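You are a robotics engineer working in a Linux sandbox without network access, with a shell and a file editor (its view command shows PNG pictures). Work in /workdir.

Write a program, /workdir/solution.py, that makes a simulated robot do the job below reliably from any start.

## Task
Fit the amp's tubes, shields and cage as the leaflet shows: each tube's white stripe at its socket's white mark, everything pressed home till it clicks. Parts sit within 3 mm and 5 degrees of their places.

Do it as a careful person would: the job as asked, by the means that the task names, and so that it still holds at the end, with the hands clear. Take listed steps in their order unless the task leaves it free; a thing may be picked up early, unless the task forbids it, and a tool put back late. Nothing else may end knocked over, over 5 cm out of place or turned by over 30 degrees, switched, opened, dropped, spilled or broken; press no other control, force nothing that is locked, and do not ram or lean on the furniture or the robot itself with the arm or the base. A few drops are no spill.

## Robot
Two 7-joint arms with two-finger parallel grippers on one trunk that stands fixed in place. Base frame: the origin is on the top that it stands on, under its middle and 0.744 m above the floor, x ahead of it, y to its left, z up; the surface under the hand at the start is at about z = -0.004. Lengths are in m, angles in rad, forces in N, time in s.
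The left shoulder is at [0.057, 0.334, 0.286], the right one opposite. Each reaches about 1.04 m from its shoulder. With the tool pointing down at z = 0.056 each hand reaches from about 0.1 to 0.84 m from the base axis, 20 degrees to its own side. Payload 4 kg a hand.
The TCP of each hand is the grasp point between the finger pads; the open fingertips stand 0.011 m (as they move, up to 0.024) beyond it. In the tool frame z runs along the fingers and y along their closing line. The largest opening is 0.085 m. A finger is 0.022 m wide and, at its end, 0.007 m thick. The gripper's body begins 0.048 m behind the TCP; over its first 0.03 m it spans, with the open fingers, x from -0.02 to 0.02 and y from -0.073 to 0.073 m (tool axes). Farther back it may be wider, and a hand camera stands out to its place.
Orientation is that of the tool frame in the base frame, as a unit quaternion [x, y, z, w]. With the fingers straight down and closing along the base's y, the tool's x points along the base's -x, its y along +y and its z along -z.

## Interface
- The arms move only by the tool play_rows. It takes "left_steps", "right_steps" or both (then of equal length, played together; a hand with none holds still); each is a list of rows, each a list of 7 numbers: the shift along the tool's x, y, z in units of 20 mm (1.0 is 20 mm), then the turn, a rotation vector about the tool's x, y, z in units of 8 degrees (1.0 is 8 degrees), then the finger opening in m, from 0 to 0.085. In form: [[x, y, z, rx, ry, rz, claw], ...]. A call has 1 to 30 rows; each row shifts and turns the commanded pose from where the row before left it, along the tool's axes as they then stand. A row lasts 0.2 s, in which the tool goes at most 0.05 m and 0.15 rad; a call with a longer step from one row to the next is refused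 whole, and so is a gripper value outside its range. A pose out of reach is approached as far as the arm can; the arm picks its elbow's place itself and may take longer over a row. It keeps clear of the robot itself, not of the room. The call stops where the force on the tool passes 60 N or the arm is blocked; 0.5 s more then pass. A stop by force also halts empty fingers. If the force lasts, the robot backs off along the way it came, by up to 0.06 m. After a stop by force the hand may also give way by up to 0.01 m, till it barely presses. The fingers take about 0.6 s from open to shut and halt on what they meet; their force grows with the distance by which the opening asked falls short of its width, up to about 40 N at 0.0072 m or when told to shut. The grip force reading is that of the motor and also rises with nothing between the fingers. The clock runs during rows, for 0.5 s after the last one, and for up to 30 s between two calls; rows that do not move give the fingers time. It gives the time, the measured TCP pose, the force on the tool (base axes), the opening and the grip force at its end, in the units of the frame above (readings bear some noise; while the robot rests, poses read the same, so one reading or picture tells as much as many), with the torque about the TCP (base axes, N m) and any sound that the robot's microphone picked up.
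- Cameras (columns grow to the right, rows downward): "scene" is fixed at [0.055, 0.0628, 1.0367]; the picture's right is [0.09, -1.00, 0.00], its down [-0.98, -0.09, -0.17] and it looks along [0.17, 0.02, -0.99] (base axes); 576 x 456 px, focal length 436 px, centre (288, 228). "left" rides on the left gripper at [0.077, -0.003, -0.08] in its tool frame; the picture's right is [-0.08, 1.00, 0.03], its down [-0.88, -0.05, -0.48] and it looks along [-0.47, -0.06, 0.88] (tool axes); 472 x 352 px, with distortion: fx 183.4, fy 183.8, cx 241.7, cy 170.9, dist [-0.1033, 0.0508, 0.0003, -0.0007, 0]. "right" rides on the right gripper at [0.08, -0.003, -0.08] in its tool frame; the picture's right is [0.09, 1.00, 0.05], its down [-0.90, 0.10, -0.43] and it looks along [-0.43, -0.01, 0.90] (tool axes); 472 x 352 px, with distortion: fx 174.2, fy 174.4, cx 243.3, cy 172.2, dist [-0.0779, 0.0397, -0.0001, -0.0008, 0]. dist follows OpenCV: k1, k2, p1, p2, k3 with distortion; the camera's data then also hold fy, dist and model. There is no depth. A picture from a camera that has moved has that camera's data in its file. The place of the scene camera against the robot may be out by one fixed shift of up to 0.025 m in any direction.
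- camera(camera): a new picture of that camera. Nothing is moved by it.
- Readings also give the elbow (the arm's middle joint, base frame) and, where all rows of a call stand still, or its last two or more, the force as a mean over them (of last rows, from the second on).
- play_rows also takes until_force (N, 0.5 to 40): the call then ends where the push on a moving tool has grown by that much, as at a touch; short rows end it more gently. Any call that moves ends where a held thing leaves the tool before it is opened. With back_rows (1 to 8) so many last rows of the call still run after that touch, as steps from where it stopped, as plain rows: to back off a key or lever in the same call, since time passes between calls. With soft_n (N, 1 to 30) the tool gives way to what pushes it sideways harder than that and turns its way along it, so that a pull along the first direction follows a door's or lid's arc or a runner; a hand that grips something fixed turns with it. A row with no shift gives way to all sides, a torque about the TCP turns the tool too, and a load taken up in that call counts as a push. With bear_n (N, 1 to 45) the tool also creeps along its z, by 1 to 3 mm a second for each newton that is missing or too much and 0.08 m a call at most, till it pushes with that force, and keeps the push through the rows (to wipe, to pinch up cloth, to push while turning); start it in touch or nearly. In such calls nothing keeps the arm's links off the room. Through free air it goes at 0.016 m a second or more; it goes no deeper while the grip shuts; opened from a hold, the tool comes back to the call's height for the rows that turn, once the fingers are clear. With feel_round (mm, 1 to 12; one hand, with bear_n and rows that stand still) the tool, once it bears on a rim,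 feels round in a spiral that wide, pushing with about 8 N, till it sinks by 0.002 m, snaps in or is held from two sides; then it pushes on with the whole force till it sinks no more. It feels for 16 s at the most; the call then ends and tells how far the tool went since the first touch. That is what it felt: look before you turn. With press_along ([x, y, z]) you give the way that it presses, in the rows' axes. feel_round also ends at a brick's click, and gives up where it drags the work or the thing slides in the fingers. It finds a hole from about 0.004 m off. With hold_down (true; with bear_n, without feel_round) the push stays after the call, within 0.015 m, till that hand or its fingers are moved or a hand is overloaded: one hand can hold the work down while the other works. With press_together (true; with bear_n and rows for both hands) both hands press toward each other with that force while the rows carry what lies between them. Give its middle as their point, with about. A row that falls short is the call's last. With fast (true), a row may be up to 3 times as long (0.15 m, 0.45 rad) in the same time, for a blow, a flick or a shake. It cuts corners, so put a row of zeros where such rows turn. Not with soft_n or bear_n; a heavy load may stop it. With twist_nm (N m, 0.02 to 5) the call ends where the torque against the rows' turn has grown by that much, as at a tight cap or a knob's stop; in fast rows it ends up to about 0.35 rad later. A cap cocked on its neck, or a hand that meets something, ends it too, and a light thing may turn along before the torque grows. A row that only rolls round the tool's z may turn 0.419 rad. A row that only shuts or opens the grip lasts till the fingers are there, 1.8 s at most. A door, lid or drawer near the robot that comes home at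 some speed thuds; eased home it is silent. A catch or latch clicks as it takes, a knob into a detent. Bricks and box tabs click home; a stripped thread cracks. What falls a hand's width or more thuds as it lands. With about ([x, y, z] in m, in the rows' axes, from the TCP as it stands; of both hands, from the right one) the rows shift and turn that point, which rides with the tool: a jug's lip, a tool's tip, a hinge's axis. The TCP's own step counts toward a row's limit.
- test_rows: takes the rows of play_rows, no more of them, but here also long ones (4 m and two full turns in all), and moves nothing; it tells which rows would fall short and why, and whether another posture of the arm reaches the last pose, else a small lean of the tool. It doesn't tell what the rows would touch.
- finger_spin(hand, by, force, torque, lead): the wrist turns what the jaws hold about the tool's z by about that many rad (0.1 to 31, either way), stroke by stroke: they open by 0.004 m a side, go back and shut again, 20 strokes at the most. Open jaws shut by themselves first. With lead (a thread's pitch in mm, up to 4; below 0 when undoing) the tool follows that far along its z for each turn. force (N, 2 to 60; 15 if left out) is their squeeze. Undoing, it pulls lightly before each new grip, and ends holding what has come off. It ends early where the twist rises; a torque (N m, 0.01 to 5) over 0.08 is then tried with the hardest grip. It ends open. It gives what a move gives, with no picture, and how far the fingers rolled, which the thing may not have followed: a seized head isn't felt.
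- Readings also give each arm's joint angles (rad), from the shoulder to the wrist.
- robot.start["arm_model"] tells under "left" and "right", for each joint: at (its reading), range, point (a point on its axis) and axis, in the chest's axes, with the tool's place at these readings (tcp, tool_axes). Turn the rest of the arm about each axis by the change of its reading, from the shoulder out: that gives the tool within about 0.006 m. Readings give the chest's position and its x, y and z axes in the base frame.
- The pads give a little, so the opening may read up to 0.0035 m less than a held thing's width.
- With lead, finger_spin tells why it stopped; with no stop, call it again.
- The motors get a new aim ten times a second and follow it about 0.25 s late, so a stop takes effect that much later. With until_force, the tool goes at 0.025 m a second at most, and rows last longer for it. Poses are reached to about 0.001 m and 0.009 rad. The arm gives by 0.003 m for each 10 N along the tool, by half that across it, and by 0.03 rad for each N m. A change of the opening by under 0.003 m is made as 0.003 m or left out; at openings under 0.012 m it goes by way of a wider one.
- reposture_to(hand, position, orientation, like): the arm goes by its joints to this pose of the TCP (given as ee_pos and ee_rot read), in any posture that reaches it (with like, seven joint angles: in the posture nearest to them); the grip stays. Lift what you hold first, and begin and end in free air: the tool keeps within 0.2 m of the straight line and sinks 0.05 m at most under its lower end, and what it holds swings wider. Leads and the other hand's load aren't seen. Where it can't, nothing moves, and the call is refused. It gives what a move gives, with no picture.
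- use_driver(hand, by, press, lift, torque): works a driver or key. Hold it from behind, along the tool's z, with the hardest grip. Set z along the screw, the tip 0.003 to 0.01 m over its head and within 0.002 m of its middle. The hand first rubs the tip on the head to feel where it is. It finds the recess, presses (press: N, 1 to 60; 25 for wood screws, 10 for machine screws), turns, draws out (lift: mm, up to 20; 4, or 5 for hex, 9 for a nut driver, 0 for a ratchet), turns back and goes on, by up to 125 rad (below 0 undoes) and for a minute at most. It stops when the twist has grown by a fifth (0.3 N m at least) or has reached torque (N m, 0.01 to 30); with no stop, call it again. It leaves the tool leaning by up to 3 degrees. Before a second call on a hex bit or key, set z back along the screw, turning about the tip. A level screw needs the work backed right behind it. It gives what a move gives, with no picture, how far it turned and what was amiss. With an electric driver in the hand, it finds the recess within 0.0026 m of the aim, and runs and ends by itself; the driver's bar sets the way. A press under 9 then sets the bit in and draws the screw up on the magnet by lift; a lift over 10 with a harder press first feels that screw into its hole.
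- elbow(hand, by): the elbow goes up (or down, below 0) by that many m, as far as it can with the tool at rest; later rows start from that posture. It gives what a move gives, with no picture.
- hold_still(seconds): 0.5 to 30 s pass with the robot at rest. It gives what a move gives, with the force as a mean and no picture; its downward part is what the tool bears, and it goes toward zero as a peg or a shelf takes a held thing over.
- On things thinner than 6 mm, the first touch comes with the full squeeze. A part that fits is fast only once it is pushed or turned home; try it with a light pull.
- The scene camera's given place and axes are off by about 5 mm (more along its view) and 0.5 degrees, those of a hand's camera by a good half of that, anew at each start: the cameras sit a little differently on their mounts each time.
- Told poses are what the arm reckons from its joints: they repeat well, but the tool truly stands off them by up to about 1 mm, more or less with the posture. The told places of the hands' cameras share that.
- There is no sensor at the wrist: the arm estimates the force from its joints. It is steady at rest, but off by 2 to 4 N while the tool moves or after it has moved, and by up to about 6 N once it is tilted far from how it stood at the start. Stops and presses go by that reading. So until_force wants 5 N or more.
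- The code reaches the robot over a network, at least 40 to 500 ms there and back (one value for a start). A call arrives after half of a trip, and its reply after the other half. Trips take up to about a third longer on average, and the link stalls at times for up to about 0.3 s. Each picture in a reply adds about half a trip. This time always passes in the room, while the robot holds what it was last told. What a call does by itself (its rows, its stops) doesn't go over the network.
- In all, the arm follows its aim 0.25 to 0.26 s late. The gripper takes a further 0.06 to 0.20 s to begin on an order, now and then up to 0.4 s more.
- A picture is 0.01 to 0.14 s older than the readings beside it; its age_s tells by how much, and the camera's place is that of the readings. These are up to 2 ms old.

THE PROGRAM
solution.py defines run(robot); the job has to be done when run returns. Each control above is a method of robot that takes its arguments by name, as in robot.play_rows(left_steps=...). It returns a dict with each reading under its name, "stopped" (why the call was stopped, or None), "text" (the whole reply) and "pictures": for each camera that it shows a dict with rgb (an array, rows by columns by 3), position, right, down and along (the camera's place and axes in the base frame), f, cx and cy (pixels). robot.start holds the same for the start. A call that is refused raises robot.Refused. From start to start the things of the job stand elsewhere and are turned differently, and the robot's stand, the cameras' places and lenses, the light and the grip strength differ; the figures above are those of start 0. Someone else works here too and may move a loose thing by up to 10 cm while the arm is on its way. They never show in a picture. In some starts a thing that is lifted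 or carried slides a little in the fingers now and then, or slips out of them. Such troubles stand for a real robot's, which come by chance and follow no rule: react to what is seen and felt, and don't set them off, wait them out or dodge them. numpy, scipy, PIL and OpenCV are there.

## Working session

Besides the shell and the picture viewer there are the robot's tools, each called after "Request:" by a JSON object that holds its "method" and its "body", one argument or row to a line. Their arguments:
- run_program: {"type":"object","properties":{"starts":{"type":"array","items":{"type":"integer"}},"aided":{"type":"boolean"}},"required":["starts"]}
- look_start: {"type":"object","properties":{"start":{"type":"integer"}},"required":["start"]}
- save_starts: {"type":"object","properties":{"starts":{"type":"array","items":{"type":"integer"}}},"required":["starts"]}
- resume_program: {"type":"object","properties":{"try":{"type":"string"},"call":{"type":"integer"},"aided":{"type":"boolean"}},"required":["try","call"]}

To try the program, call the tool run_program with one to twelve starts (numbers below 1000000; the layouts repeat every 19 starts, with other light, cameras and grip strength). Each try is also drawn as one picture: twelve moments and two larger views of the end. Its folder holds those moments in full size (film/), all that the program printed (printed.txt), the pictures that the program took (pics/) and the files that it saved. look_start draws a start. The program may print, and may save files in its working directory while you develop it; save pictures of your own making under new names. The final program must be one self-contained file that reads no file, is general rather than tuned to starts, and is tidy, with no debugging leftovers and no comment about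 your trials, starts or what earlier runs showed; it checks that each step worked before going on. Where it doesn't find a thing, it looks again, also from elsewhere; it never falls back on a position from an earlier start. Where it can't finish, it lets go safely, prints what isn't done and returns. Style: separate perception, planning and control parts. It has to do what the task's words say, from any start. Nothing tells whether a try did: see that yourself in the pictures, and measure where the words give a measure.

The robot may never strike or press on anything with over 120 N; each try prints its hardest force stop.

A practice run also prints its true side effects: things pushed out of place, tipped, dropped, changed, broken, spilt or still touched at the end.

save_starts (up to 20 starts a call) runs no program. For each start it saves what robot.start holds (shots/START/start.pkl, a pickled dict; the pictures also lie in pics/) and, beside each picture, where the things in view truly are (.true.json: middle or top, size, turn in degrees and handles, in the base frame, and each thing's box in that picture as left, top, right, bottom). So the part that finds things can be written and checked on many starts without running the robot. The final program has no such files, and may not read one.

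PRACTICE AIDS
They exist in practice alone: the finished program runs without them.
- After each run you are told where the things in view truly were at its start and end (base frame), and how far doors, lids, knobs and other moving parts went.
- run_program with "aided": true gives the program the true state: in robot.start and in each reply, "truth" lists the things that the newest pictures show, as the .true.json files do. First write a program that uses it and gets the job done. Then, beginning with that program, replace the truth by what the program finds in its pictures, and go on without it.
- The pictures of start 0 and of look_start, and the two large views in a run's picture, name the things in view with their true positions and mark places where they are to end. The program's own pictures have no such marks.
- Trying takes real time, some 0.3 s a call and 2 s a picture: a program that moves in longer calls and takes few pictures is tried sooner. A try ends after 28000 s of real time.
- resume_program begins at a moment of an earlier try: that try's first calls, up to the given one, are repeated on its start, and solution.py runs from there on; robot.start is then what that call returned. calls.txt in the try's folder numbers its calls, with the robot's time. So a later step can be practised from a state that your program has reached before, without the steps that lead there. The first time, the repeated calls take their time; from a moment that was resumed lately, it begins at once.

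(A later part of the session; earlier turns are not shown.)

```bash
cd /workdir && cat src/m_arm.py src/n_world.py
```

```text
# ======================================================================================
# Planning: the arms
# ======================================================================================

LEVER = 0.3


def split_zyz(matrices):
    """Both ways to write each rotation as turns about z, y and z."""
    m = matrices
    first = np.stack([np.arctan2(m[:, 1, 2], m[:, 0, 2]), np.arccos(np.clip(m[:, 2, 2], -1, 1)),
                      np.arctan2(m[:, 2, 1], -m[:, 2, 0])], -1)
    return first, wrap(first * [1, -1, 1] + [np.pi, 0, np.pi])


class Arm:
    """Kinematics of one arm in the base frame. Postures are rows of seven joint angles.

    The wrist is kept bent to one side, so that no move leads through its straight, singular posture.
    """

    def __init__(self, model, chest):
        self.at = np.array(model["at"])
        self.low, self.high = np.array(model["range"]).T
        self.low[5] = 0.2
        self.points = carry(chest, model["point"])
        self.axes = unit(np.array(model["axis"]) @ chest[:3, :3].T)
        tool_axes = Rotation.from_matrix(np.array(model["tool_axes"]).T).as_matrix()
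        self.tool = chest @ pose(model["tcp"], tool_axes)
        self.skew = np.array([np.cross(np.eye(3), axis) for axis in self.axes])
        points, axes, tool = (x[0] for x in self.forward(np.zeros(7)))
        self.signs = np.sign(axes[np.arange(7), [2, 1, 2, 1, 2, 1, 2]])
        self.shoulder = np.append(points[0, :2], points[1, 2])
        self.upper, self.fore = points[3, 2] - points[1, 2], points[5, 2] - points[3, 2]
        self.hand = tool[2, 3] - points[5, 2]
        self.upright = tool[:3, :3]

    def forward(self, postures):
        """Joint points, joint axes and tool poses."""
        change = np.atleast_2d(postures) - self.at
        count = len(change)
        sines, versines = np.sin(change)[..., None, None], 1 - np.cos(change)[..., None, None]
        rotation, shift = np.tile(np.eye(3), (count, 1, 1)), np.zeros((count, 3))
        points, axes = np.empty((2, count, 7, 3))
        for i, skew in enumerate(self.skew):
            points[:, i] = rotation @ self.points[i] + shift
            axes[:, i] = rotation @ self.axes[i]
            rotation = rotation @ (np.eye(3) + sines[:, i] * skew + versines[:, i] * (skew @ skew))
            shift = points[:, i] - rotation @ self.points[i]
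        tools = np.tile(np.eye(4), (count, 1, 1))
        tools[:, :3, :3] = rotation @ self.tool[:3, :3]
        tools[:, :3, 3] = rotation @ self.tool[:3, 3] + shift
        return points, axes, tools

    def slack(self, postures):
        """Distance to the nearest joint limit."""
        return np.minimum(postures - self.low, self.high - postures).min(-1)

    @staticmethod
    def _jacobians(points, axes, tools):
        return np.concatenate([np.cross(axes, tools[:, None, :3, 3] - points), LEVER * axes], -1)

    def leverage(self, postures):
        """The tool's travel per radian in its weakest direction; zero in a singular posture."""
        return np.linalg.svd(self._jacobians(*self.forward(postures)), compute_uv=False)[:, -1]

    def settle(self, postures, targets, rounds=4):
        """Least change of the postures that puts the tool at the targets, and whether it does."""
        postures = np.array(np.atleast_2d(postures), float)
        for _ in range(rounds):
            points, axes, tools = self.forward(postures)
            error = np.hstack([targets[..., :3, 3] - tools[:, :3, 3],
                               LEVER * rotvec(targets[..., :3, :3] @ tools[:, :3, :3].transpose(0, 2, 1))])
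            jacobian = self._jacobians(points, axes, tools)
            normal = jacobian.transpose(0, 2, 1) @ jacobian + 1e-5 * np.eye(6)
            postures += np.clip((jacobian @ np.linalg.solve(normal, error[..., None]))[..., 0], -0.4, 0.4)
        return postures, np.linalg.norm(error, axis=1) < 0.002

    def bend(self, target):
        """The elbow's angle for a tool pose."""
        span = np.linalg.norm(target[:3, 3] - self.hand * target[:3, 2] - self.shoulder)
        return np.arccos(np.clip((span ** 2 - self.upper ** 2 - self.fore ** 2) / (2 * self.upper * self.fore), -1, 1))

    def has_room_for(self, target):
        return 0.45 < self.bend(target) < self.high[3] - 0.05

    def postures(self, target, slack=0.08):
        """Postures that reach a tool pose, with the elbow at places all round its circle."""
        line = target[:3, 3] - self.hand * target[:3, 2] - self.shoulder
        span, bend = np.linalg.norm(line), self.bend(target)
        if not self.has_room_for(target):
            return np.empty((0, 7))
        along = (self.upper ** 2 - self.fore ** 2 + span ** 2) / (2 * span)
        outward = heading(np.radians(np.arange(-126, 127, 14))) @ axes_from(line, EZ).T
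        upper = unit(along * unit(line) + np.sqrt(self.upper ** 2 - along ** 2) * outward)
        hinge = unit(np.cross(upper, line))
        shoulder = np.stack([np.cross(hinge, upper), hinge, upper], -1)
        wrist = (shoulder @ turn(EY * bend)).transpose(0, 2, 1) @ target[:3, :3] @ self.upright.T
        elbow = np.full((len(upper), 1), bend)
        found = np.vstack([np.hstack([a, elbow, b]) for a in split_zyz(shoulder) for b in split_zyz(wrist)])
        found *= self.signs
        found = found[self.slack(found) > slack - 0.05]
        if not len(found):
            return found
        found, reached = self.settle(found, target, 3)
        return found[reached & (self.slack(found) > slack)]
# ======================================================================================
# Planning: room to move
# ======================================================================================

NO_BALLS = np.empty((0, 4))


def trunk_solids():
    """The mast between the robot's arms, and the plates that they stand on."""
    return [block(pose(), (-0.06, -0.056, -0.02), (0.052, 0.056, 0.1), True),
            *(block(pose((0.057, y, 0)), (-0.05, -0.05, -0.02), (0.05, 0.05, 0.017)) for y in (-0.334, 0.334)),
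            block(pose(), (-0.12, -0.032, 0.09), (0.078, 0.032, 0.135)),
            block(pose((-0.005, 0, 0.12), turn(EY * -0.245)), (-0.028, -0.028, 0), (0.028, 0.028, 0.9), True)]


def unknown_room():
    """What to keep clear of before anything has been seen."""
    return trunk_solids() + [block(pose(), (-1, -2, -1), (2, 2, 0.15)), block(pose(), (0.45, -2, -1), (2, 2, 0.29)),
                             block(pose(), (0.64, -2, -1), (2, 2, 2))]


def room(bench, headroom):
    """The bench top with headroom over it, the wall behind the leaflet, and the unseen sides."""
    page = bench.leaflet
    foot = pose(carry(page.frame, page.half * [-1, 0, -1]), axes_from(EZ, page.frame[:3, 0]))
    return [block(pose(), (-1, -2, -1), (2, 2, bench.amp.bench + headroom)), block(foot, (0.21, -2, -1), (2, 2, 2)),
            block(pose(), (0.4, 0.53, -1), (2, 2, 0.29)), block(pose(), (-1, 0.56, -1), (2, 2, 0.08)),
            block(pose(), (-1, -2, -1), (2, -0.58, 0.15))]


def fingertip(width):
    """How far the fingertips stand beyond the TCP at an opening."""
    return np.sqrt(0.0575 ** 2 - (width / 2 - 0.0057) ** 2) - 0.033


def hand_balls(width, camera):
    """Balls (x, y, z, radius) in the tool frame that fill out a hand with its camera."""
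    tip, half = fingertip(width), width / 2
    swing = 0.695 - np.arcsin((half - 0.0057) / 0.0575)
    crank = np.array([0.0306 + 0.0317 * np.cos(swing - 0.12), -0.0835 + 0.0317 * np.sin(swing - 0.12)])
    side = [(x, half + radius - 0.0005, tip - back, radius) for back, radius in ((0.0035, 0.0042), (0.01, 0.0052))
            for x in (radius - 0.0117, 0, 0.0117 - radius)]
    side += [(x, half + 0.007, tip - 0.019, 0.007) for x in (-0.005, 0.005)]
    side += [(x, half + 0.009, tip - 0.031, 0.009) for x in (-0.004, 0.004)]
    side += [(0, half + 0.017, tip - 0.043, 0.011)]
    for y, z in np.linspace([half + 0.0075, tip - 0.0445], [0.0132, -0.0775], 4)[:3]:
        side += [(x, y, z, 0.0075) for x in (-0.013, 0.013)]
    for y, z in np.linspace([half + 0.0255, tip - 0.051], crank, 3):
        side += [(x, y, z, 0.01) for x in (-0.006, 0.006)]
    side += [(x, 0.021, -0.086, 0.023) for x in (-0.009, 0.009)]
    side += [(0.052, 0.028, -0.158, 0.024), (-0.04, 0.008, -0.1, 0.022)]
    side = np.array(side)
    middle = [(0, 0, -0.115, 0.043), (0, 0, -0.155, 0.046), (0.052, 0, -0.158, 0.024),
              (*(camera + [0.006, 0, -0.014]), 0.026)]
    return np.vstack([side, side * [1, -1, 1, 1], middle])


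def place_balls(frames, balls):
    """The balls as they stand at each of the poses."""
    frames = frames.reshape(-1, 4, 4)
    centres = balls[:, :3] @ frames[:, :3, :3].transpose(0, 2, 1) + frames[:, None, :3, 3]
    return np.concatenate([centres, np.broadcast_to(balls[:, 3:], centres.shape[:2] + (1,))], -1)


def link_balls(points):
    """Balls along the upper arm, the forearm and the wrist, from the joints' points."""
    balls = []
    for start, end, shares, radius in ((1, 3, np.linspace(0, 1, 8), 0.062),
                                       (3, 5, np.linspace(0.17, 1, 6), 0.054),
                                       (5, 6, (0.33, 0.66), 0.046)):
        for share in shares:
            centre = points[:, start] + share * (points[:, end] - points[:, start])
            balls.append(np.column_stack([centre, np.full(len(centre), radius)]))
    return np.stack(balls, 1)


def gap_to_solids(balls, solids, horizon=0.06):
    """For each set of balls its least distance to the solids, up to the horizon."""
    gaps = np.full(len(balls), horizon)
    low, high = balls[..., :3].min(0), balls[..., :3].max(0)
    spread = np.linalg.norm(high - low, axis=1) / 2 + balls[0, :, 3]
    for solid in solids:
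        near = solid.distance((low + high) / 2) - spread < horizon
        if near.any():
            gaps = np.minimum(gaps, (solid.distance(balls[:, near, :3]) - balls[:, near, 3]).min(1))
    return gaps


def gap_to_balls(balls, others):
    """For each set of balls its least distance to other balls."""
    squares = ((balls[..., :3] ** 2).sum(-1)[..., None] + (others[..., :3] ** 2).sum(-1)[..., None, :]
               - 2 * balls[..., :3] @ np.swapaxes(others[..., :3], -1, -2))
    return (np.sqrt(np.maximum(squares, 0)) - balls[..., 3:] - others[..., None, :, 3]).min((1, 2))


@dataclass
class Stance:
    """How an arm stands: its posture, its opening and the balls of its load in the tool frame.

    The trail holds the postures by which it came, the latest first.
    """
    arm: Arm
    camera: np.ndarray
    posture: np.ndarray
    width: float
    load: np.ndarray = field(default_factory=NO_BALLS.copy)
    trail: tuple = ()
    attempt: int = 0

    def hand(self):
        return np.vstack([hand_balls(self.width, self.camera[:3, 3]), self.load])

    def balls(self):
        points, _, tools = self.arm.forward(self.posture)
        return np.vstack([link_balls(points)[0], place_balls(tools, self.hand())[0]])

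    def sweep_to(self, tool):
        """The balls of the arm on a short way to a tool pose."""
        postures = np.linspace(self.posture, self.arm.settle(self.posture, tool)[0][0], 4)
        return np.vstack([replace(self, posture=posture).balls() for posture in postures])

    def column(self):
        return block(pose(self.arm.shoulder), (-0.052, -0.052, -0.4), (0.052, 0.052, 0), True)


class Mover:
    """Plans for one arm among the solids, while the other arm stands still."""

    MARGIN = 0.015
    WEIGHTS = np.array([1.0, 1.2, 0.8, 1.0, 0.6, 0.6, 0.25])

    def __init__(self, stance, partner, solids, partner_balls=None):
        self.stance, self.arm, self.solids = stance, stance.arm, solids
        self.columns = [stance.column(), partner.column()]
        self.hand = stance.hand()
        self.others = partner.balls() if partner_balls is None else partner_balls

    def arm_gaps(self, postures):
        """Clearance of the links, of the hand from its own arm, and of the posture from singular ones."""
        points, _, tools = self.arm.forward(postures)
        links, hand = link_balls(points), place_balls(tools, self.hand)
        gaps = [gap_to_solids(links[:, 1:], self.solids), gap_to_solids(links[:, 8:], self.columns),
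                gap_to_solids(hand, self.columns), gap_to_balls(hand, links[:, :7]), self.arm.leverage(postures)]
        if len(self.others):
            gaps.append(gap_to_balls(links, self.others))
        return np.min(gaps, axis=0)

    def hand_gaps(self, tools):
        hand = place_balls(tools, self.hand)
        gaps = gap_to_solids(hand, self.solids + self.columns)
        return np.minimum(gaps, gap_to_balls(hand, self.others)) if len(self.others) else gaps

    def gaps(self, postures):
        return np.minimum(self.arm_gaps(postures), self.hand_gaps(self.arm.forward(postures)[2]))

    def effort(self, postures):
        """Joint travel from the present posture, with a surcharge on awkward postures."""
        travel = np.linalg.norm((postures - self.stance.posture) * self.WEIGHTS, axis=1)
        twisted = np.maximum(np.abs(postures[:, [0, 2, 4]]) - [1.6, 2.0, 1.9], 0).sum(1)
        cramped = np.maximum(0.25 - self.arm.slack(postures), 0)
        return travel + 1.5 * twisted + 4 * cramped + 0.5 * np.maximum(np.abs(postures[:, 1]) - 1.1, 0)

    def options(self, tool, margin=MARGIN):
        """Clear postures for a tool pose and their efforts, the best first."""
        postures = self.arm.postures(tool)
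        if not len(postures):
            return postures, np.empty(0)
        gaps = self.arm_gaps(postures)
        efforts = self.effort(postures) + 20 * np.maximum(0.045 - gaps, 0)
        order = [i for i in np.argsort(efforts) if gaps[i] > margin]
        return postures[order], efforts[order]

    def follow(self, posture, tools, margin=0.008):
        """The posture after straight moves through the tool poses; None if the arm can't follow."""
        trail = []
        for tool in tools:
            for step in interpolate(self.arm.forward(posture)[2][0], tool, 0.03, 0.3):
                (posture,), (reached,) = self.arm.settle(posture, step, 3)
                if not reached or self.arm.slack(posture) < 0.05:
                    return None
                trail.append(posture)
        return posture if self.arm_gaps(np.array(trail)).min() > margin else None

    def _between(self, a, b):
        return np.linspace(a, b, int(np.abs((b - a) * self.WEIGHTS).sum() / 0.05) + 3)

    def route(self, goal):
        """Postures that lead to the goal by straight joint moves; None if none are found."""
        start = self.stance.posture
        ends = np.array([start, goal])
        end_gaps = self.gaps(ends) - 0.001

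        def is_clear(a, b):
            postures = self._between(a, b)
            away = np.linalg.norm((postures[:, None] - ends) * self.WEIGHTS, axis=-1)
            needed = np.minimum(0.022, (end_gaps + 0.03 * away).min(1))
            return all((self.gaps(postures[i::3]) > needed[i::3]).all() for i in range(3))

        path = [start, goal] if is_clear(start, goal) else self._search(goal, is_clear)
        if path is None:
            return None
        path = self._shorten(path, is_clear)
        return [posture for a, b in zip(path, path[1:]) for posture in self._legs(a, b)]

    def _search(self, goal, is_clear):
        """Grows a tree of clear moves from each end until the two meet; in need also from the way back."""
        way_back, random = [self.stance.posture, *self.stance.trail], np.random.default_rng(self.stance.attempt)
        trees = [[way_back[:1]], [[goal]]]
        for attempt in range(500):
            if attempt == 60:
                clear = list(takewhile(lambda leg: is_clear(*leg), zip(way_back, way_back[1:])))
                trees[0] += [way_back[:count + 2] for count in range(len(clear))]
            grown, facing = trees[attempt % 2], trees[1 - attempt % 2]
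            branch = grown[random.integers(len(grown)) if attempt > 12 else 0]
            if attempt < 6 or attempt % 3 == 0:
                shift = random.normal(0, 0.01 * min(attempt, 7), 3) + EZ * (0.06 + 0.04 * (attempt // 2 % 3))
                tool = pose(shift) @ self.arm.forward(branch[-1])[2][0]
                new = self.arm.settle(branch[-1], tool)[0][0]
            else:
                pull = random.uniform(0, 0.7, 7) * (facing[0][0] - branch[-1])
                new = branch[-1] + pull + random.normal(0, 0.25, 7)
            new = np.clip(new, self.arm.low + 0.1, self.arm.high - 0.1)
            if new[3] < 0.4 or min(abs(new[1]), abs(new[5])) < 0.15 or not is_clear(branch[-1], new):
                continue
            grown.append(branch + [new])
            for twig in sorted(facing, key=lambda b: np.linalg.norm((b[-1] - new) * self.WEIGHTS))[:3]:
                if is_clear(new, twig[-1]):
                    path = grown[-1] + twig[::-1]
                    return path[::-1] if attempt % 2 else path
        return None

    @staticmethod
    def _shorten(path, is_clear):
        kept = [0]
        while kept[-1] < len(path) - 1:
            here = kept[-1]
            kept.append(next(i for i in range(len(path) - 1, here, -1)
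                             if i == here + 1 or is_clear(path[here], path[i])))
        return [path[i] for i in kept]

    def _legs(self, a, b):
        """Splits a joint move until the tool keeps near the straight line on each leg."""
        trace = self.arm.forward(np.linspace(a, b, 13))[2][:, :3, 3]
        bulge = np.linalg.norm(trace - np.linspace(trace[0], trace[-1], 13), axis=1).max()
        if bulge < 0.12 and trace[:, 2].min() > min(trace[0, 2], trace[-1, 2]) - 0.03:
            return [b]
        return self._legs(a, (a + b) / 2) + self._legs((a + b) / 2, b)

    def viewpoints(self, target, offsets, rolls):
        """Tool poses and postures that put the camera at one of the offsets from the target.

        Earlier offsets are preferred. The target shows in the half that the fingers leave free.
        """
        sight = self.stance.camera @ pose(axes=turn(EX * 0.2))
        found = []
        for rank, offset in enumerate(offsets):
            eye = pose(target + offset, axes_from(-np.asarray(offset), EY))
            tools = np.array([eye @ spin(roll) @ inverse(sight) for roll in np.radians(rolls)])
            for tool in tools[self.hand_gaps(tools) > self.MARGIN]:
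                postures, efforts = self.options(tool)
                if len(postures):
                    found.append((efforts[0] + 0.6 * rank, tool, postures[0]))
            if len(found) > 2 and min(f[0] for f in found) < 0.6 * rank + 1.6:
                break
        return [(tool, posture) for _, tool, posture in sorted(found, key=lambda f: f[0])]
```

```bash
cd /workdir && cat src/p_grasp.py src/q_shove.py
```

```text
# ======================================================================================
# Planning: grasps, handovers and seats
# ======================================================================================

OPEN, EMPTY = 0.085, 0.0008
TOP_GRIP = 0.028
CAGE_WALL = 0.003


@dataclass
class Grasp:
    """A tool pose with the jaws' opening before they shut and the width that they should then hold."""
    tool: np.ndarray
    opening: float
    width: float
    cost: float = 0.0
    hand: str = None
    posture: np.ndarray = None

    @property
    def approach(self):
        return self.tool @ pose(EZ * -0.07)

    def moved(self, matrix):
        return replace(self, tool=matrix @ self.tool)


def is_top_hold(part):
    """Whether a part, given in the tool frame, is held by its top."""
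    return part.axis[2] < -0.85 and part.middle[2] > PADS[2]


def jaws_at(tips, forward, closing, width):
    """Both tool poses that put the middle between the fingertips at a point."""
    tool = pose(tips - forward * fingertip(width), axes_from(forward, np.cross(closing, forward)))
    return tool, tool @ spin(np.pi)


def top_grasps(part, rolls):
    width = 2 * part.kind.top_radius * part.scale
    tips = carry(part.frame, EZ * (part.length - TOP_GRIP))
    for roll in [0.0] if part.kind is CAGE else rolls:
        for tool in jaws_at(tips, -part.axis, part.frame[:3, :3] @ heading(roll), width):
            for play, cost in ((0.022, 0), (0.01, 0.6)):
                yield Grasp(tool, width + play, width, cost)


def side_grasps(part):
    """Grasps across a round part that leave its top free for the other hand."""
    down = axes_from(part.axis, -EZ)[:, 0]
    highest = part.length - TOP_GRIP - 0.016
    for height, roll, pitch, depth in grid((0.017, 0.0225, 0.029, 0.046), (0, 12, -12, 24, -24, 36, -36),
                                           (-15, 0, 15, 30, 45, 60), (0.01, 0.007, 0.0045)):
        if height * part.scale > highest:
            continue
        width = 2 * part.scale * (part.kind.radius if height < 0.04 else part.kind.top_radius)
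        across = turn(part.axis * np.radians(roll)) @ down
        forward = np.cos(np.radians(pitch)) * across + np.sin(np.radians(pitch)) * part.axis
        cost = abs(roll) / 30 + abs(pitch - 5) / 40 + 20 * abs(height - 0.0225) + 250 * (0.01 - depth)
        for tool in jaws_at(part.point(EZ * height) + depth * forward, forward, np.cross(across, part.axis), width):
            camera_in_way = 0.7 * (tool[:3, 0] @ part.axis > 0)
            for play, tight in ((0.018, 0), (0.009, 0.4), (0.004, 1.2)):
                yield Grasp(tool, width + play, width, cost + camera_in_way + tight)


def wall_grasps(cage):
    """Pinches of a wall at the cage's open end, the inner finger passing under the next wall's edge."""
    half = cage.corners[1]
    for up, side in ((EX, EY), (-EX, EY), (EY, EX), (-EY, EX)):
        for sign, pitch in grid((-1, 1), np.radians((35, 45, 60, 90))):
            forward, under = np.sin(pitch) * EZ - np.cos(pitch) * up, -np.cos(pitch) * EZ - np.sin(pitch) * up
            corner = up * (half - CAGE_WALL) + sign * side * (half - CAGE_WALL / 2)
            tips = corner + 0.0145 * under + 0.029 * cage.scale * forward
            for tool in jaws_at(tips, forward, side, CAGE_WALL):
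                cost = abs(pitch - 0.8) + 0.3 * (tool[:3, 0] @ under < 0)
                yield Grasp(cage.frame @ tool, 0.022, CAGE_WALL, cost)


def grasps_of(part):
    """The grasps of a loose part that come from above."""
    if part.is_standing:
        grasps = top_grasps(part, angles_to(180, 15))
    else:
        grasps = wall_grasps(part) if part.kind is CAGE else side_grasps(part)
    return [grasp for grasp in grasps if grasp.tool[2, 2] < -0.45]


def clear_grasps(grasps, solids, camera, motions=(), least=0.0008):
    """The grasps for which the hand has room, also through the motions; the best first."""
    groups, clear = {}, []
    for grasp in grasps:
        groups.setdefault(grasp.opening, []).append(grasp)
    for opening, group in groups.items():
        tools, balls = np.array([grasp.tool for grasp in group]), hand_balls(opening, camera[:3, 3])
        stages = [tools @ pose(EZ * -back) for back in (-0.001, 0.015, 0.04, 0.07)] + [m @ tools for m in motions]
        gaps = np.full(len(tools), 0.01)
        for stage in stages:
            if (left := gaps > least).any():
                gaps[left] = np.minimum(gaps[left], gap_to_solids(place_balls(stage[left], balls), solids, 0.01))
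        clear += [replace(grasp, cost=grasp.cost + 500 * max(0.0035 - gap, 0))
                  for grasp, gap in zip(group, gaps) if gap > least]
    return sorted(clear, key=lambda grasp: grasp.cost)


def reachable(mover, tools, tries=3):
    """The best posture for the first tool pose from which the arm can follow the others, and its effort."""
    postures, efforts = mover.options(tools[0])
    for posture, effort in list(zip(postures, efforts))[:tries]:
        if len(tools) == 1 or mover.follow(posture, tools[1:]) is not None:
            return posture, effort
    return None, np.inf


def plan_grasp(grasps, stances, solids, motions=(), least=0.0008):
    """The best of the grasps that an arm can reach, lead through the motions and lift; or None.

    Earlier stances are preferred. The other arm is taken to be out of the way.
    """
    best, tried = None, set()
    for rank, (hand, stance) in enumerate(stances.items()):
        clear = clear_grasps(grasps, solids + [s.column() for s in stances.values()], stance.camera, motions, least)
        if not clear:
            break
        mover = Mover(stance, stances[other(hand)], solids, NO_BALLS)
        for grasp in clear:
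            if best is not None and grasp.cost + 0.7 * rank > best.cost - 0.3:
                break
            key = (hand, *np.round(grasp.tool[:3, :3], 2).ravel(), *np.round(grasp.tool[:3, 3] / 0.04))
            if key not in tried:
                tried.add(key)
                path = [grasp.approach, grasp.tool] + [motion @ grasp.tool for motion in motions]
                posture, effort = reachable(mover, path + [pose(EZ * 0.07) @ path[-1]])
                cost = grasp.cost + 0.7 * rank + 0.1 * effort
                if posture is not None and (best is None or cost < best.cost):
                    best = replace(grasp, cost=cost, hand=hand, posture=posture)
    return best


def part_balls(part):
    """Balls that cover a part."""
    if part.kind is CAGE:
        centres, radius = part.point(grid([0], np.linspace(-0.042, 0.042, 4), np.linspace(0.016, 0.09, 4))), 0.033
    else:
        centres, radius = part.point(grid([0], [0], np.linspace(0.01, part.kind.length - 0.01, 5))), part.radius + 0.002
    return np.column_stack([centres, np.full(len(centres), radius)])


def receiving_grasps(part, giver_tool):
    """Top grasps of a held part; jaws that cross the giver's straighten it and come first."""
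    closing = part.frame[:3, :3].T @ giver_tool[:3, 1]
    grasps = top_grasps(part, np.arctan2(closing[1], closing[0]) + np.array([np.pi / 2, 0]))
    return [replace(grasp, cost=abs(grasp.tool[:3, 1] @ giver_tool[:3, 1])) for grasp in grasps if not grasp.cost]


def plan_receipt(part, giver, taker, solids):
    """How the taker gets at the top of the part that the giver holds as it stands, or None."""
    giver_tool = giver.arm.forward(giver.posture)[2][0]
    mover = Mover(replace(taker, width=2 * part.radius + 0.022), replace(giver, load=NO_BALLS), solids)
    found = []
    for grasp in receiving_grasps(part, giver_tool):
        if mover.hand_gaps(np.array([grasp.tool, grasp.approach])).min() > 0.002:
            posture, effort = reachable(mover, [grasp.approach, grasp.tool], 2)
            if posture is not None:
                found.append(replace(grasp, cost=grasp.cost + 0.3 * effort, posture=posture))
    return min(found, key=lambda grasp: grasp.cost, default=None)


def plan_handovers(held, giver, taker, solids, bench_height):
    """Tool poses and postures in which the giver can offer its part: low, and in front of the amp."""
    side = np.sign(taker.arm.shoulder[1])
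    mover, offers = Mover(giver, taker, solids), []
    for x, y, z, azimuth, elevation, roll in grid((0.21, 0.27, 0.33), (-0.16, -0.08, 0), (0.15, 0.21, 0.28),
                                                  (90, 65), (10, 40, 70), (0, 40, -40, 90, -90)):
        axis = bearing(side * np.radians(azimuth), np.radians(elevation))
        axes = axes_from(axis, -EZ) @ turn(EZ * np.radians(roll)) @ axes_from(held.axis, EZ).T
        tool = pose([x, side * y, bench_height + z] - axes @ held.middle, axes)
        offers.append((8 * x + 10 * z + abs(roll) / 60 + abs(elevation - 25) / 60, tool))
    gaps = mover.hand_gaps(np.array([tool for _, tool in offers]))
    for _, tool in sorted((offer for offer, gap in zip(offers, gaps) if gap > 0.03), key=lambda offer: offer[0]):
        part = held.moved(tool)
        reach = next(top_grasps(part, [0.0]))
        if not (giver.arm.has_room_for(tool @ pose(EZ * -0.06)) and taker.arm.has_room_for(reach.approach)):
            continue
        body = np.array([(0, 0, -back, 0.075) for back in (0.08, 0.16, 0.24)])
        if gap_to_solids(place_balls(reach.tool, body), solids)[0] < 0.01:
            continue
        posture, _ = reachable(mover, [tool, tool @ pose(EZ * -0.06)], 2)
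        if (posture is not None and plan_receipt(part, replace(giver, posture=posture), taker, solids)
                and mover.route(posture)):
            yield tool, posture


def plan_showings(held, holder, watcher, solids, bench_height):
    """Poses in which the holder can turn its part a full turn before the watcher's camera.

    Yields a tool pose with its posture for each of the two; the holder's last joint is wound back.
    """
    side, mover = np.sign(watcher.arm.shoulder[1]), Mover(holder, watcher, solids)
    distance = {CAGE: 0.21, SHIELD: 0.15}.get(held.kind, 0.125)
    for z, y, x, elevation, azimuth in grid((0.09, 0.14, 0.2), (0.04, -0.03, -0.1), (0.21, 0.27), (45, 65), (70, 110, 40)):
        foot = np.array([x, side * y, bench_height + z])
        axes = axes_from(bearing(side * np.radians(azimuth), -np.radians(elevation)), EZ)
        tool = pose(foot, axes) @ pose(EZ * -held.frame[2, 3])
        turning = np.array([tool @ spin(angle) for angle in angles_to(360, 30)])
        postures = [posture for posture in mover.options(tool, 0.03)[0] if posture[5] > 0.6]
        if not postures or mover.hand_gaps(turning).min() < 0.025:
            continue
        posture = np.append(postures[0][:6], np.copysign(2.79, holder.posture[6]))
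        tool = tool @ spin(holder.arm.signs[6] * (posture[6] - postures[0][6]))
        wide = mover.hand[mover.hand[:, 3] > 0.0095]
        sweep = np.vstack([replace(holder, posture=posture).balls(), place_balls(turning, wide).reshape(-1, 4)])
        offsets = [(distance + more) * axes @ bearing(np.radians(around), np.radians(ahead))
                   for more, ahead, around in grid((0, 0.025), (0, 15), (0, 35, -35))]
        target = foot - 0.025 * axes[:, 2]
        for view in Mover(watcher, holder, solids, sweep).viewpoints(target, offsets, range(0, 360, 30))[:1]:
            if mover.route(posture) and Mover(watcher, replace(holder, posture=posture), solids).route(view[1]):
                yield (tool, posture), view


def plan_placing(held, frames, rise, mover):
    """The tool pose that puts a held part at one of the frames, and the posture for a rise above it."""
    found = []
    for frame in frames:
        tool = frame @ inverse(held.frame)
        above = pose(EZ * rise) @ tool
        if mover.hand_gaps(above[None])[0] > 0.003:
            posture, effort = reachable(mover, [above, pose(EZ * -0.012) @ tool])
            if posture is not None:
                found.append((effort, tool, posture))
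    return min(found, key=lambda option: option[0])[1:] if found else None


def plan_put_downs(held, bench, stance, partner):
    """Tool poses that rest a held part on a free spot, and the postures above them.

    A part held by its top is stood up, a tube in the holder; any other is laid down.
    """
    amp, upright = bench.amp, is_top_hold(held)
    in_holder = upright and held.kind.is_tube and bench.holder is not None
    spots = grid(np.arange(0.2, 0.5, 0.03), np.arange(-0.39, 0.4, 0.03), [amp.bench])
    spots = carry(bench.holder, amp.scale * HOLDER_HOLES) if in_holder else spots
    level = axes_from(held.axis, -EZ)
    mover = Mover(stance, partner, replace(bench, holder=None if in_holder else bench.holder).solids() + room(bench, -0.04))
    corners = carry(held.frame, grid(*held.corners.T)) if held.kind is CAGE or upright else None
    for spot in sorted(spots, key=lambda spot: np.linalg.norm(spot - stance.arm.shoulder * [0, 0.7, 0] - 0.3 * EX)):
        for angle in angles_to(360, 45):
            axes = (turn(EZ * angle) if upright else axes_from(heading(angle), EZ)) @ level.T
            height = held.radius if corners is None else -((corners - held.middle) @ axes[2]).min()
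            tool = pose(spot + EZ * height - axes @ held.middle, axes)
            if mover.hand_gaps(tool[None])[0] > 0.008:
                posture, _ = reachable(mover, [pose(EZ * 0.07) @ tool, tool])
                if posture is not None:
                    yield tool, posture
# ======================================================================================
# Planning: making room to grasp a part
# ======================================================================================

HOLDER_LEEWAY = (0.038, np.radians(21))


@dataclass
class Shove:
    """A hand that slides a part, or else the holder, over the bench by a shift (x, y, angle)."""
    part: Part
    grasp: Grasp
    shift: np.ndarray
    motions: np.ndarray


def pressing_holds(part):
    """Fingertips that bear on a lying part from above; a round one they straddle."""
    if part.kind is CAGE:
        top = part.middle + EZ * (np.abs(part.frame[2, :3]) @ part.solid().half)
        for angle, pitch in grid(angles_to(180, 30), (0, 0.35, -0.35)):
            closing = heading(angle)
            if part.solid().distance(top + 0.042 * closing) < 0.003:
                for tool in jaws_at(top + EZ * 0.011 * abs(np.sin(pitch)), turn(closing * pitch) @ -EZ, closing, 0.07):
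                    yield Grasp(tool, 0.07, 0.07, abs(pitch))
        return
    down = axes_from(part.axis, -EZ)[:, 0]
    for height, roll, pitch in grid((0.0225, 0.038, 0.05), (0, 0.2, -0.2, 0.4, -0.4), (0, 0.3, -0.3, 0.6, -0.6)):
        across = turn(part.axis * roll) @ down
        tips = part.point(EZ * height) - across * (0.75 * part.radius + 0.011 * abs(np.sin(pitch)))
        forward, opening = np.cos(pitch) * across + np.sin(pitch) * part.axis, 1.3 * part.radius
        for tool in jaws_at(tips, forward, np.cross(across, part.axis), opening):
            yield Grasp(tool, opening, opening, 3 * abs(roll) + 2 * abs(pitch) + 20 * abs(height - 0.038))


def holder_grasps(holder, scale):
    width = 2 * scale * HOLDER[1, 1]
    for along, pitch in grid(np.linspace(-0.1, 0.1, 11), (0, 0.3, -0.3, 0.55, -0.55)):
        for tool in jaws_at(scale * np.array([along, 0, 0.013]), turn(EY * pitch) @ -EZ, EY, width):
            yield Grasp(holder @ tool, width + 0.016, width, 6 * abs(along) + abs(pitch))


def free_slides(balls, centre, shifts, solids):
    """Those of the shifts about a centre that run the balls into nothing, each with its motions."""
    stages = shifts[:, None] * np.linspace(0, 1, 9)[:, None]
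    motions = np.tile(np.eye(4), stages.shape[:2] + (1, 1))
    motions[..., :3, :3] = turn(stages.reshape(-1, 3) * EZ).reshape(stages.shape + (3,))
    motions[..., :3, 3] = stages * [1, 1, 0] + centre - motions[..., :3, :3] @ centre
    placed = place_balls(motions, balls)
    free = np.ones(len(shifts), bool)
    for solid in solids:
        gaps = gap_to_solids(placed, [solid], 0.01).reshape(stages.shape[:2])
        free &= gaps.min(1) >= min(gaps[0, 0] - 0.0005, 0.006)
    return list(zip(shifts[free], motions[free, 1:]))


def shifts_round(lengths, degrees, along):
    ways = grid(lengths, np.arctan2(along[1], along[0]) + angles_to(360, 22.5), np.radians(degrees))
    return np.unique((ways[:, :1] * heading(ways[:, 1]) + ways[:, 2:] * EZ).round(6), axis=0)


def rim_balls(solid):
    """Small balls along a box's edges."""
    points = carry(solid.frame, np.vstack([box_outline(sign * np.ones(3), -solid.half, solid.half, 0.04)
                                           for sign in (1, -1)]).reshape(-1, 3))
    return np.unique(np.column_stack([points, np.full(len(points), 0.001)]).round(5), axis=0)


def part_slides(part, solids):
    if part.kind is CAGE:
        balls, degrees = rim_balls(part.solid()), range(-120, 121, 30)
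    else:
        balls, degrees = part_balls(part) - [0, 0, 0, 0.002], range(-60, 61, 30)
    shifts = shifts_round((0, 0.015, 0.03, 0.05, 0.08, 0.12, 0.17), degrees, part.axis)
    ends = part.middle + shifts
    in_reach = (ends[:, 0] > min(0.12, part.middle[0])) & (np.abs(ends[:, 1]) < max(0.42, abs(part.middle[1])))
    return free_slides(balls, part.middle, shifts[in_reach & shifts.any(1)], solids)


def holder_slides(bench, part, so_far):
    if bench.holder is None or bench.holder_solids()[0].distance(part.middle) > 0.1:
        return []
    shifts = shifts_round((0, 0.018, 0.036), range(-20, 21, 10), bench.holder[:3, 0])
    total = shifts + so_far
    allowed = (np.hypot(*total.T[:2]) < HOLDER_LEEWAY[0]) & (np.abs(total[:, 2]) < HOLDER_LEEWAY[1]) & shifts.any(1)
    rest = replace(bench, holder=None, loose=[part for part in bench.loose if not bench.in_holder(part)])
    outline = block(bench.holder, *bench.amp.scale * (HOLDER_PAD + [(0, 0, 0.008), (0, 0, 0.012)]))
    return free_slides(rim_balls(outline), bench.holder[:3, 3], shifts[allowed], room(rest, 0) + rest.solids())


def plan_shove(part, bench, stances, holder_shift):
    """The first step of the least sliding of the holder and of the part that makes it easy to grasp."""
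    def cost(shift):
        return 0.8 + 20 * np.hypot(*shift[:2]) + abs(shift[2])

    easy = [grasp.moved(inverse(part.frame)) for grasp in grasps_of(part)
            if grasp.cost < 1.7 and grasp.opening > grasp.width + 0.015]
    easy = list({tuple(grasp.tool[:3, :3].round(2).ravel()): grasp
                 for grasp in sorted(easy, key=lambda grasp: -grasp.cost)}.values())
    index = bench.loose.index(part)
    queue = [(0.0, None, None)] + [(cost(shift), (shift, motions), None)
                                   for shift, motions in holder_slides(bench, part, holder_shift)]
    for _ in range(2500):
        if not queue:
            break
        so_far, holder_slide, part_slide = queue.pop(min(range(len(queue)), key=lambda i: queue[i][0]))
        after = bench if holder_slide is None else bench.with_holder_moved(holder_slide[1][-1])
        moved = after.loose[index]
        solids = room(after, 0) + after.solids(moved)
        if part_slide is None and abs(moved.axis[2]) < 0.5:
            queue += [(so_far + 0.8 + cost(way[0]), holder_slide, way) for way in part_slides(moved, solids)]
        frame = moved.frame if part_slide is None else part_slide[1][-1] @ moved.frame
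        if not so_far or not plan_grasp([grasp.moved(frame) for grasp in easy], stances, solids, least=0.0025):
            continue
        shoves = []
        if holder_slide is not None:
            grasps = list(holder_grasps(bench.holder, bench.amp.scale))
            others = room(bench, 0) + replace(bench, holder=None).solids()
            shoves.append(Shove(None, plan_grasp(grasps, stances, others, holder_slide[1], 0.002), *holder_slide))
        if part_slide is not None:
            shoves.append(Shove(part, plan_grasp(list(pressing_holds(moved)), stances, solids, part_slide[1]), *part_slide))
        if all(shove.grasp for shove in shoves):
            DEBUG["shoves"] = shoves, _  # DEV
            return shoves[0]
    return None
```

```bash
cd /workdir && cat src/r_body.py src/s_scout.py
```

```text
# ======================================================================================
# Control: the robot
# ======================================================================================

class Setback(Exception):
    """A step did not work; the caller may look again and repeat it."""


class NoWay(Setback):
    """An arm finds no way to a pose. It has met nothing."""


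class Body:
    """The robot's readings and its basic moves."""

    def __init__(self, robot):
        self.robot, self.readings = robot, dict(robot.start)
        chest = pose(self.readings["chest position"], np.array(self.readings["chest axes"]).T)
        self.arms = {hand: Arm(self.readings["arm_model"][hand], chest) for hand in HANDS}
        self.cameras = {hand: inverse(self.tool(hand)) @ View(self.readings["pictures"][hand], hand).told
                        for hand in HANDS}
        self.mounts = {camera: np.zeros(6) for camera in HANDS + ("scene",)}
        self.aims = {hand: self.tool(hand) for hand in HANDS}
        self.openings = {hand: OPEN for hand in HANDS}
        self.loads = {hand: NO_BALLS for hand in HANDS}
        self.trails = {hand: () for hand in HANDS}
        self.has_clicked = False
        self.attempt = 0

    def variation(self, size):
        """A level shift that is new at each repeated attempt, so that things are seen from elsewhere."""
        return size * min(self.attempt, 1) * heading(2.4 * self.attempt)

    def choose(self, plans):
        """The best of the plans, or at a repeated attempt one of the next best; None if there are none."""
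        return ([None] + list(islice(plans, self.attempt % 4 + 1)))[-1]

    def tool(self, hand):
        return pose(self.readings[hand + "_ee_pos"], Rotation.from_quat(self.readings[hand + "_ee_rot"]).as_matrix())

    def posture(self, hand):
        return np.array(self.readings[hand + "_joint angles"])

    def width(self, hand):
        return float(np.clip(self.readings[hand + "_width"], 0, OPEN))

    def force(self, hand):
        return np.array(self.readings[hand + "_ft_force"])

    def stance(self, hand):
        return Stance(self.arms[hand], self.cameras[hand], self.posture(hand), self.width(hand), self.loads[hand],
                      self.trails[hand], self.attempt)

    def stances(self, hands):
        return {hand: self.stance(hand) for hand in hands}

    def mover(self, hand, solids, partner_balls=None):
        return Mover(self.stance(hand), self.stance(other(hand)), solids, partner_balls)

    def _take_in(self, reply):
        self.readings.update(reply)
        self.has_clicked |= "snap" in str(reply.get("heard"))
        return reply["stopped"]

    def picture(self, camera):
        data = self.robot.camera(camera=camera)["pictures"][camera]
        view = View(data, camera, self.mounts[camera])
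        view.tools = {hand: self.tool(hand) for hand in HANDS}
        view.blockers = np.vstack([replace(self.stance(hand), load=NO_BALLS).balls() for hand in HANDS])
        return view

    def play(self, hand, aims, **options):
        """Leads the tool through the poses, one a row. Tells why it stopped early, if it did."""
        for first in range(0, len(aims), 30):
            rows, before = [], self.aims[hand]
            for aim in aims[first:first + 30]:
                step, before = inverse(before) @ aim, aim
                rows.append([*(step[:3, 3] / 0.02).tolist(), *(np.degrees(rotvec(step[:3, :3])) / 8).tolist(),
                             float(self.openings[hand])])
            try:
                stopped = self._take_in(self.robot.play_rows(**{hand + "_steps": rows}, **options))
            except self.robot.Refused as refusal:
                raise Setback(f"the {hand} arm refused a move: {refusal}") from None
            self.aims[hand] = self.tool(hand) if stopped else before
            if stopped:
                return stopped
        return None

    def glide(self, hand, target, step=0.025, swing=0.12, **options):
        return self.play(hand, interpolate(self.aims[hand], target, step, swing), **options)

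    def shift(self, hand, way, step=0.025):
        return self.glide(hand, pose(way) @ self.aims[hand], step)

    def back_off(self, hand):
        return self.glide(hand, self.aims[hand] @ pose(EZ * -0.065), 0.012)

    def grip(self, hand, opening):
        self.openings[hand] = float(np.clip(opening, 0, OPEN))
        self.play(hand, [self.aims[hand]] * 2)
        return self.width(hand)

    def travel(self, hand, tool, posture, solids):
        """Goes by the joints to a tool pose along a clear route."""
        route = self.mover(hand, solids).route(posture)
        if route is None:
            raise NoWay(f"there is no clear route for the {hand} arm")
        for like in route[:-1]:
            self.swing(hand, like)
        self.swing(hand, route[-1], tool)

    def roll(self, hand, tool, posture, angle):
        """Turns the last joint by an angle from a posture, and fetches the elbow back if it has wandered."""
        aim = tool @ spin(self.arms[hand].signs[6] * angle)
        note("roll", q=self.posture(hand), drift=np.abs(self.posture(hand) - posture)[:6].max(), lev=self.arms[hand].leverage(self.posture(hand))[0])  # DEV
        if np.abs(self.posture(hand) - posture)[:6].max() > 0.5:
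            self.swing(hand, np.append(posture[:6], posture[6] + angle), aim)
        elif stopped := self.glide(hand, aim, swing=0.25):
            raise Setback(f"the {hand} hand was stopped as it turned: {stopped}")

    def swing(self, hand, like, aim=None, halvings=3):
        """One straight move of the joints; in halves where the arm won't take it whole."""
        aim = self.arms[hand].forward(like)[2][0] if aim is None else aim
        self.trails[hand] = (self.posture(hand), *self.trails[hand][:12])
        try:
            stopped = self._take_in(self.robot.reposture_to(
                hand=hand, position=aim[:3, 3].tolist(), like=like.tolist(),
                orientation=Rotation.from_matrix(aim[:3, :3]).as_quat().tolist()))
        except self.robot.Refused as refusal:
            note("refused", hand=hand, a=self.posture(hand), b=like, text=str(refusal)[:40])  # DEV
            if not halvings:
                raise NoWay(f"the {hand} arm refused a move: {refusal}") from None
            self.swing(hand, (self.posture(hand) + like) / 2, None, halvings - 1)
            self.swing(hand, like, aim, halvings - 1)
            return
        self.aims[hand] = self.tool(hand) if stopped else aim
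        if stopped:
            raise Setback(f"the {hand} arm was stopped: {stopped}")
        if np.abs(self.posture(hand) - like).max() > 0.6:
            raise NoWay(f"the {hand} arm took another posture than planned")
# ======================================================================================
# Control: looking about
# ======================================================================================

# Where along the row of sockets to look, from which azimuth and elevation, and the camera's rolls.
CALIBRATION_VIEWS = [(0.03, 115, 48, range(0, 360, 30)), (0.06, 180, 62, range(0, 360, 30)),
                     (-0.06, 180, 62, range(0, 360, 30)), (0.02, 180, 80, (0, 15, -15)),
                     (0, 180, 85, (90, 75, 105)), (-0.02, 180, 80, (180, 165, 195))]


def overhead(distance):
    """Camera offsets: straight above if the arm gets there, else leaning."""
    return [distance * EZ, (distance + 0.04) * EZ] + [
        distance * bearing(azimuth, np.radians(elevation)) / np.sin(np.radians(elevation))
        for elevation in (70, 50) for azimuth in angles_to(360, 90)]


def aslant(distance, azimuth, elevation):
    """Camera offsets near a bearing, which is given in degrees."""
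    return [(distance + more) * bearing(np.radians(azimuth + aside), np.radians(elevation + higher))
            for more, higher in ((0, 0), (0.03, 12)) for aside in (0, 25, -25)]


def azimuth_of(way):
    return np.degrees(np.arctan2(way[1], way[0]))


def hands_for(point):
    """Both hands, the nearer first."""
    return HANDS if point[1] > 0 else HANDS[::-1]


class Scout:
    """Takes the hands about the bench, and keeps what their cameras have found."""

    def __init__(self, body):
        self.body, self.bench = body, None
        self.is_surveyed = self.is_amp_in_doubt = self.has_part_fallen = False

    def solids(self, without=None, headroom=0.04):
        return unknown_room() if self.bench is None else room(self.bench, headroom) + self.bench.solids(without)

    def travel(self, hand, tool, posture):
        self.body.travel(hand, tool, posture, self.solids())

    def aim_camera(self, hand, target, offsets, headroom=0.04, rolls=range(0, 360, 30), partner_balls=None):
        """Points a hand's camera at a target from one of the offsets. Tells if the hand got to any."""
        solids = self.solids(headroom=headroom)
        mover = self.body.mover(hand, solids, partner_balls)
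        for tool, posture in mover.viewpoints(np.asarray(target, float), offsets, rolls)[:3]:
            with suppress(NoWay):
                self.body.travel(hand, tool, posture, solids)
                return True
        return False

    def look(self, hand, *aim):
        """A list with the picture from an aimed camera, empty if it can't be aimed so."""
        return [self.body.picture(hand)] if self.aim_camera(hand, *aim) else []

    def park(self, hand):
        place = np.array([0.38, 0.4 if hand == "left" else -0.4, 0.36])
        if np.linalg.norm(self.body.tool(hand)[:3, 3] - place) < 0.01:
            return
        mover = self.body.mover(hand, self.solids())
        tools = [pose(place, DOWN) @ spin(angle) for angle in angles_to(360, 90)]
        for (posture, _), tool in sorted(((reachable(mover, [tool]), tool) for tool in tools), key=lambda o: o[0][1]):
            if posture is not None:
                with suppress(NoWay):
                    return self.travel(hand, tool, posture)
        raise NoWay(f"the {hand} arm can't get out of the way")

    def find_amp(self):
        """Finds the amp and the leaflet, and calibrates the hand cameras on the sockets."""
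        self.bench, views, amp = None, [], None
        for hand in HANDS:
            self.park(hand)
        for hand, y in (("left", 0.0), ("left", 0.15), ("right", -0.15), ("right", 0.0)):
            self.park(other(hand))
            views += self.look(hand, (0.4, y, 0.05) + self.body.variation(0.03), aslant(0.42, 180, 75))
            if views and (amp := spot_amp(views[-1])) is not None:
                break
        else:
            raise Setback("the amp is not in sight")
        for hand, side in zip(HANDS, (1, -1)):
            self.park(other(hand))
            for y, azimuth in ((0.05, 180), (0.22, 170)):
                target = amp.point([0.2, side * y, 0.1]) + self.body.variation(0.03)
                views += self.look(hand, target, aslant(0.42, side * azimuth, 55))
        if (leaflet := find_leaflet(views, amp)) is None:
            raise Setback("the leaflet is not in sight")
        self.bench, close = Bench(amp, leaflet), []
        for hand, side in (("right", -1), ("left", 1)):
            self.park(other(hand))
            for y, azimuth, elevation, rolls in CALIBRATION_VIEWS:
                offsets = [distance * bearing(np.radians(side * azimuth), np.radians(elevation))
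                           for distance in (0.17, 0.195, 0.22)]
                close += self.look(hand, amp.point([0, side * y, SOCKET_TOP]), offsets, 0.105, rolls)
        if (amp := calibrate(close, amp, self.body.mounts)) is None:
            raise Setback("the sockets are not seen well enough")
        self.bench = Bench(amp, find_leaflet(views, amp) or leaflet)
        note("amp", amp=amp, leaflet=self.bench.leaflet, views=views + close, mounts=self.body.mounts, support=DEBUG["leaflet"])  # DEV

    def survey(self):
        """Looks over the whole bench for the wanted parts, and again from other places if one is missing."""
        bench, wanted, views = self.bench, self.bench.wanted(), []
        for shift in (0.0, 0.065):
            places = grid(np.arange(0.13, 0.6, 0.13) - shift, np.arange(-0.35, 0.43, 0.14) - shift, [bench.amp.bench])
            places += EY * bench.amp.frame[1, 3] / 2 + self.body.variation(0.03)
            places = [place for place in places if bench.leaflet.distance(place + 0.05 * EZ) > 0]
            for hand in HANDS:
                self.park(other(hand))
                for place in sorted((p for p in places if hands_for(p)[0] == hand), key=lambda p: abs(p[1])):
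                    views += self.look(hand, place, overhead(0.26), 0.115)
            bench.locate_holder(views)
            if bench.holder is not None and wanted[0].is_tube:
                views += self.look_at_holder()
            bench.survey(views, self.has_part_fallen)
            note("survey", bench=bench, views=views, wanted=wanted, found=[(p.kind.name, round(p.score, 2), p.middle) for p in bench.loose])  # DEV
            if sum(part.score > FOUND for part in bench.loose) == len(wanted):
                break
        self.is_surveyed = True

    def look_at_holder(self):
        holder, views = self.bench.holder, []
        hand = hands_for(holder[:3, 3])[0]
        self.park(other(hand))
        for azimuth, x in ((90, 0.05), (90, -0.05), (-90, 0)):
            offsets = aslant(0.25, azimuth_of(holder[:3, 0]) + azimuth, 48)
            views += self.look(hand, carry(holder, [x, 0, 0.05]), offsets, 0.115)
        return views

    def examine(self, part):
        """Fits a loose part anew from close by, and finds which end is its top."""
        bench, views = self.bench, []
        distance = 0.21 if part.kind is CAGE else 0.17
        azimuths = azimuth_of(part.axis) + np.array((0, 180, 90) if part.kind is SHIELD else (45, 165, 285))
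        for hand in hands_for(part.middle):
            self.park(other(hand))
            for offsets in [overhead(distance)] + [aslant(distance, azimuth, 52) for azimuth in azimuths]:
                views += self.look(hand, part.middle + self.body.variation(0.015), offsets)
            if len(views) > 2:
                break
        found = refine(part, views, bench.screens(part))
        note("examine", part=part, found=found, views=views, screens=bench.screens(part), score=found.score, shift=found.middle - part.middle, ends=None if part.kind.is_tube else DEBUG.get("ends"))  # DEV
        rivals = [refine(Part(kind, part.scale, part.frame), views, bench.screens(part)).score
                  for kind in TUBES if part.kind.is_tube and kind is not part.kind]
        if found.score < max(rivals + [FOUND]):
            bench.mistaken.append(part)
            raise Setback(f"the {part.kind.name} is not where it was expected")
        part.frame, part.score = found.frame, found.score
        bench.refit_near(part, views)

    def confirm(self, part, hand):
        """A last look before a hand closes in, since someone may have moved the part."""
        views = [self.body.picture(hand)]
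        seen = fit_part(part, [slide(0.002 * way) for way in (EX, EY)], views)
        note("confirm", part=part, found=seen, views=views, score=seen.score, like=likeness(seen, views), shift=seen.middle - part.middle)  # DEV
        if seen.score + 0.25 * np.sqrt(likeness(seen, views)) < 0.3:
            raise Setback(f"the {part.kind.name} has moved")

    def look_at_seat(self, hand, seat):
        """Views of a seat from the amp's front and from above. They also show if the amp has shifted."""
        bench, views = self.bench, []
        target = seat.point(EZ * 0.03) + self.body.variation(0.02)
        for aside in (-30, 30):
            offsets = aslant(0.24 if seat.kind is CAGE else 0.18, azimuth_of(-bench.amp.frame[:3, 0]) + aside, 48)
            views += self.look(hand, target, offsets)
        views += self.look(hand, bench.amp.point([0, 0, SOCKET_TOP]), overhead(0.25))
        if not bench.follow_amp(views):
            raise Setback("the amp is not where it was")
        self.is_amp_in_doubt = False
        return views
```

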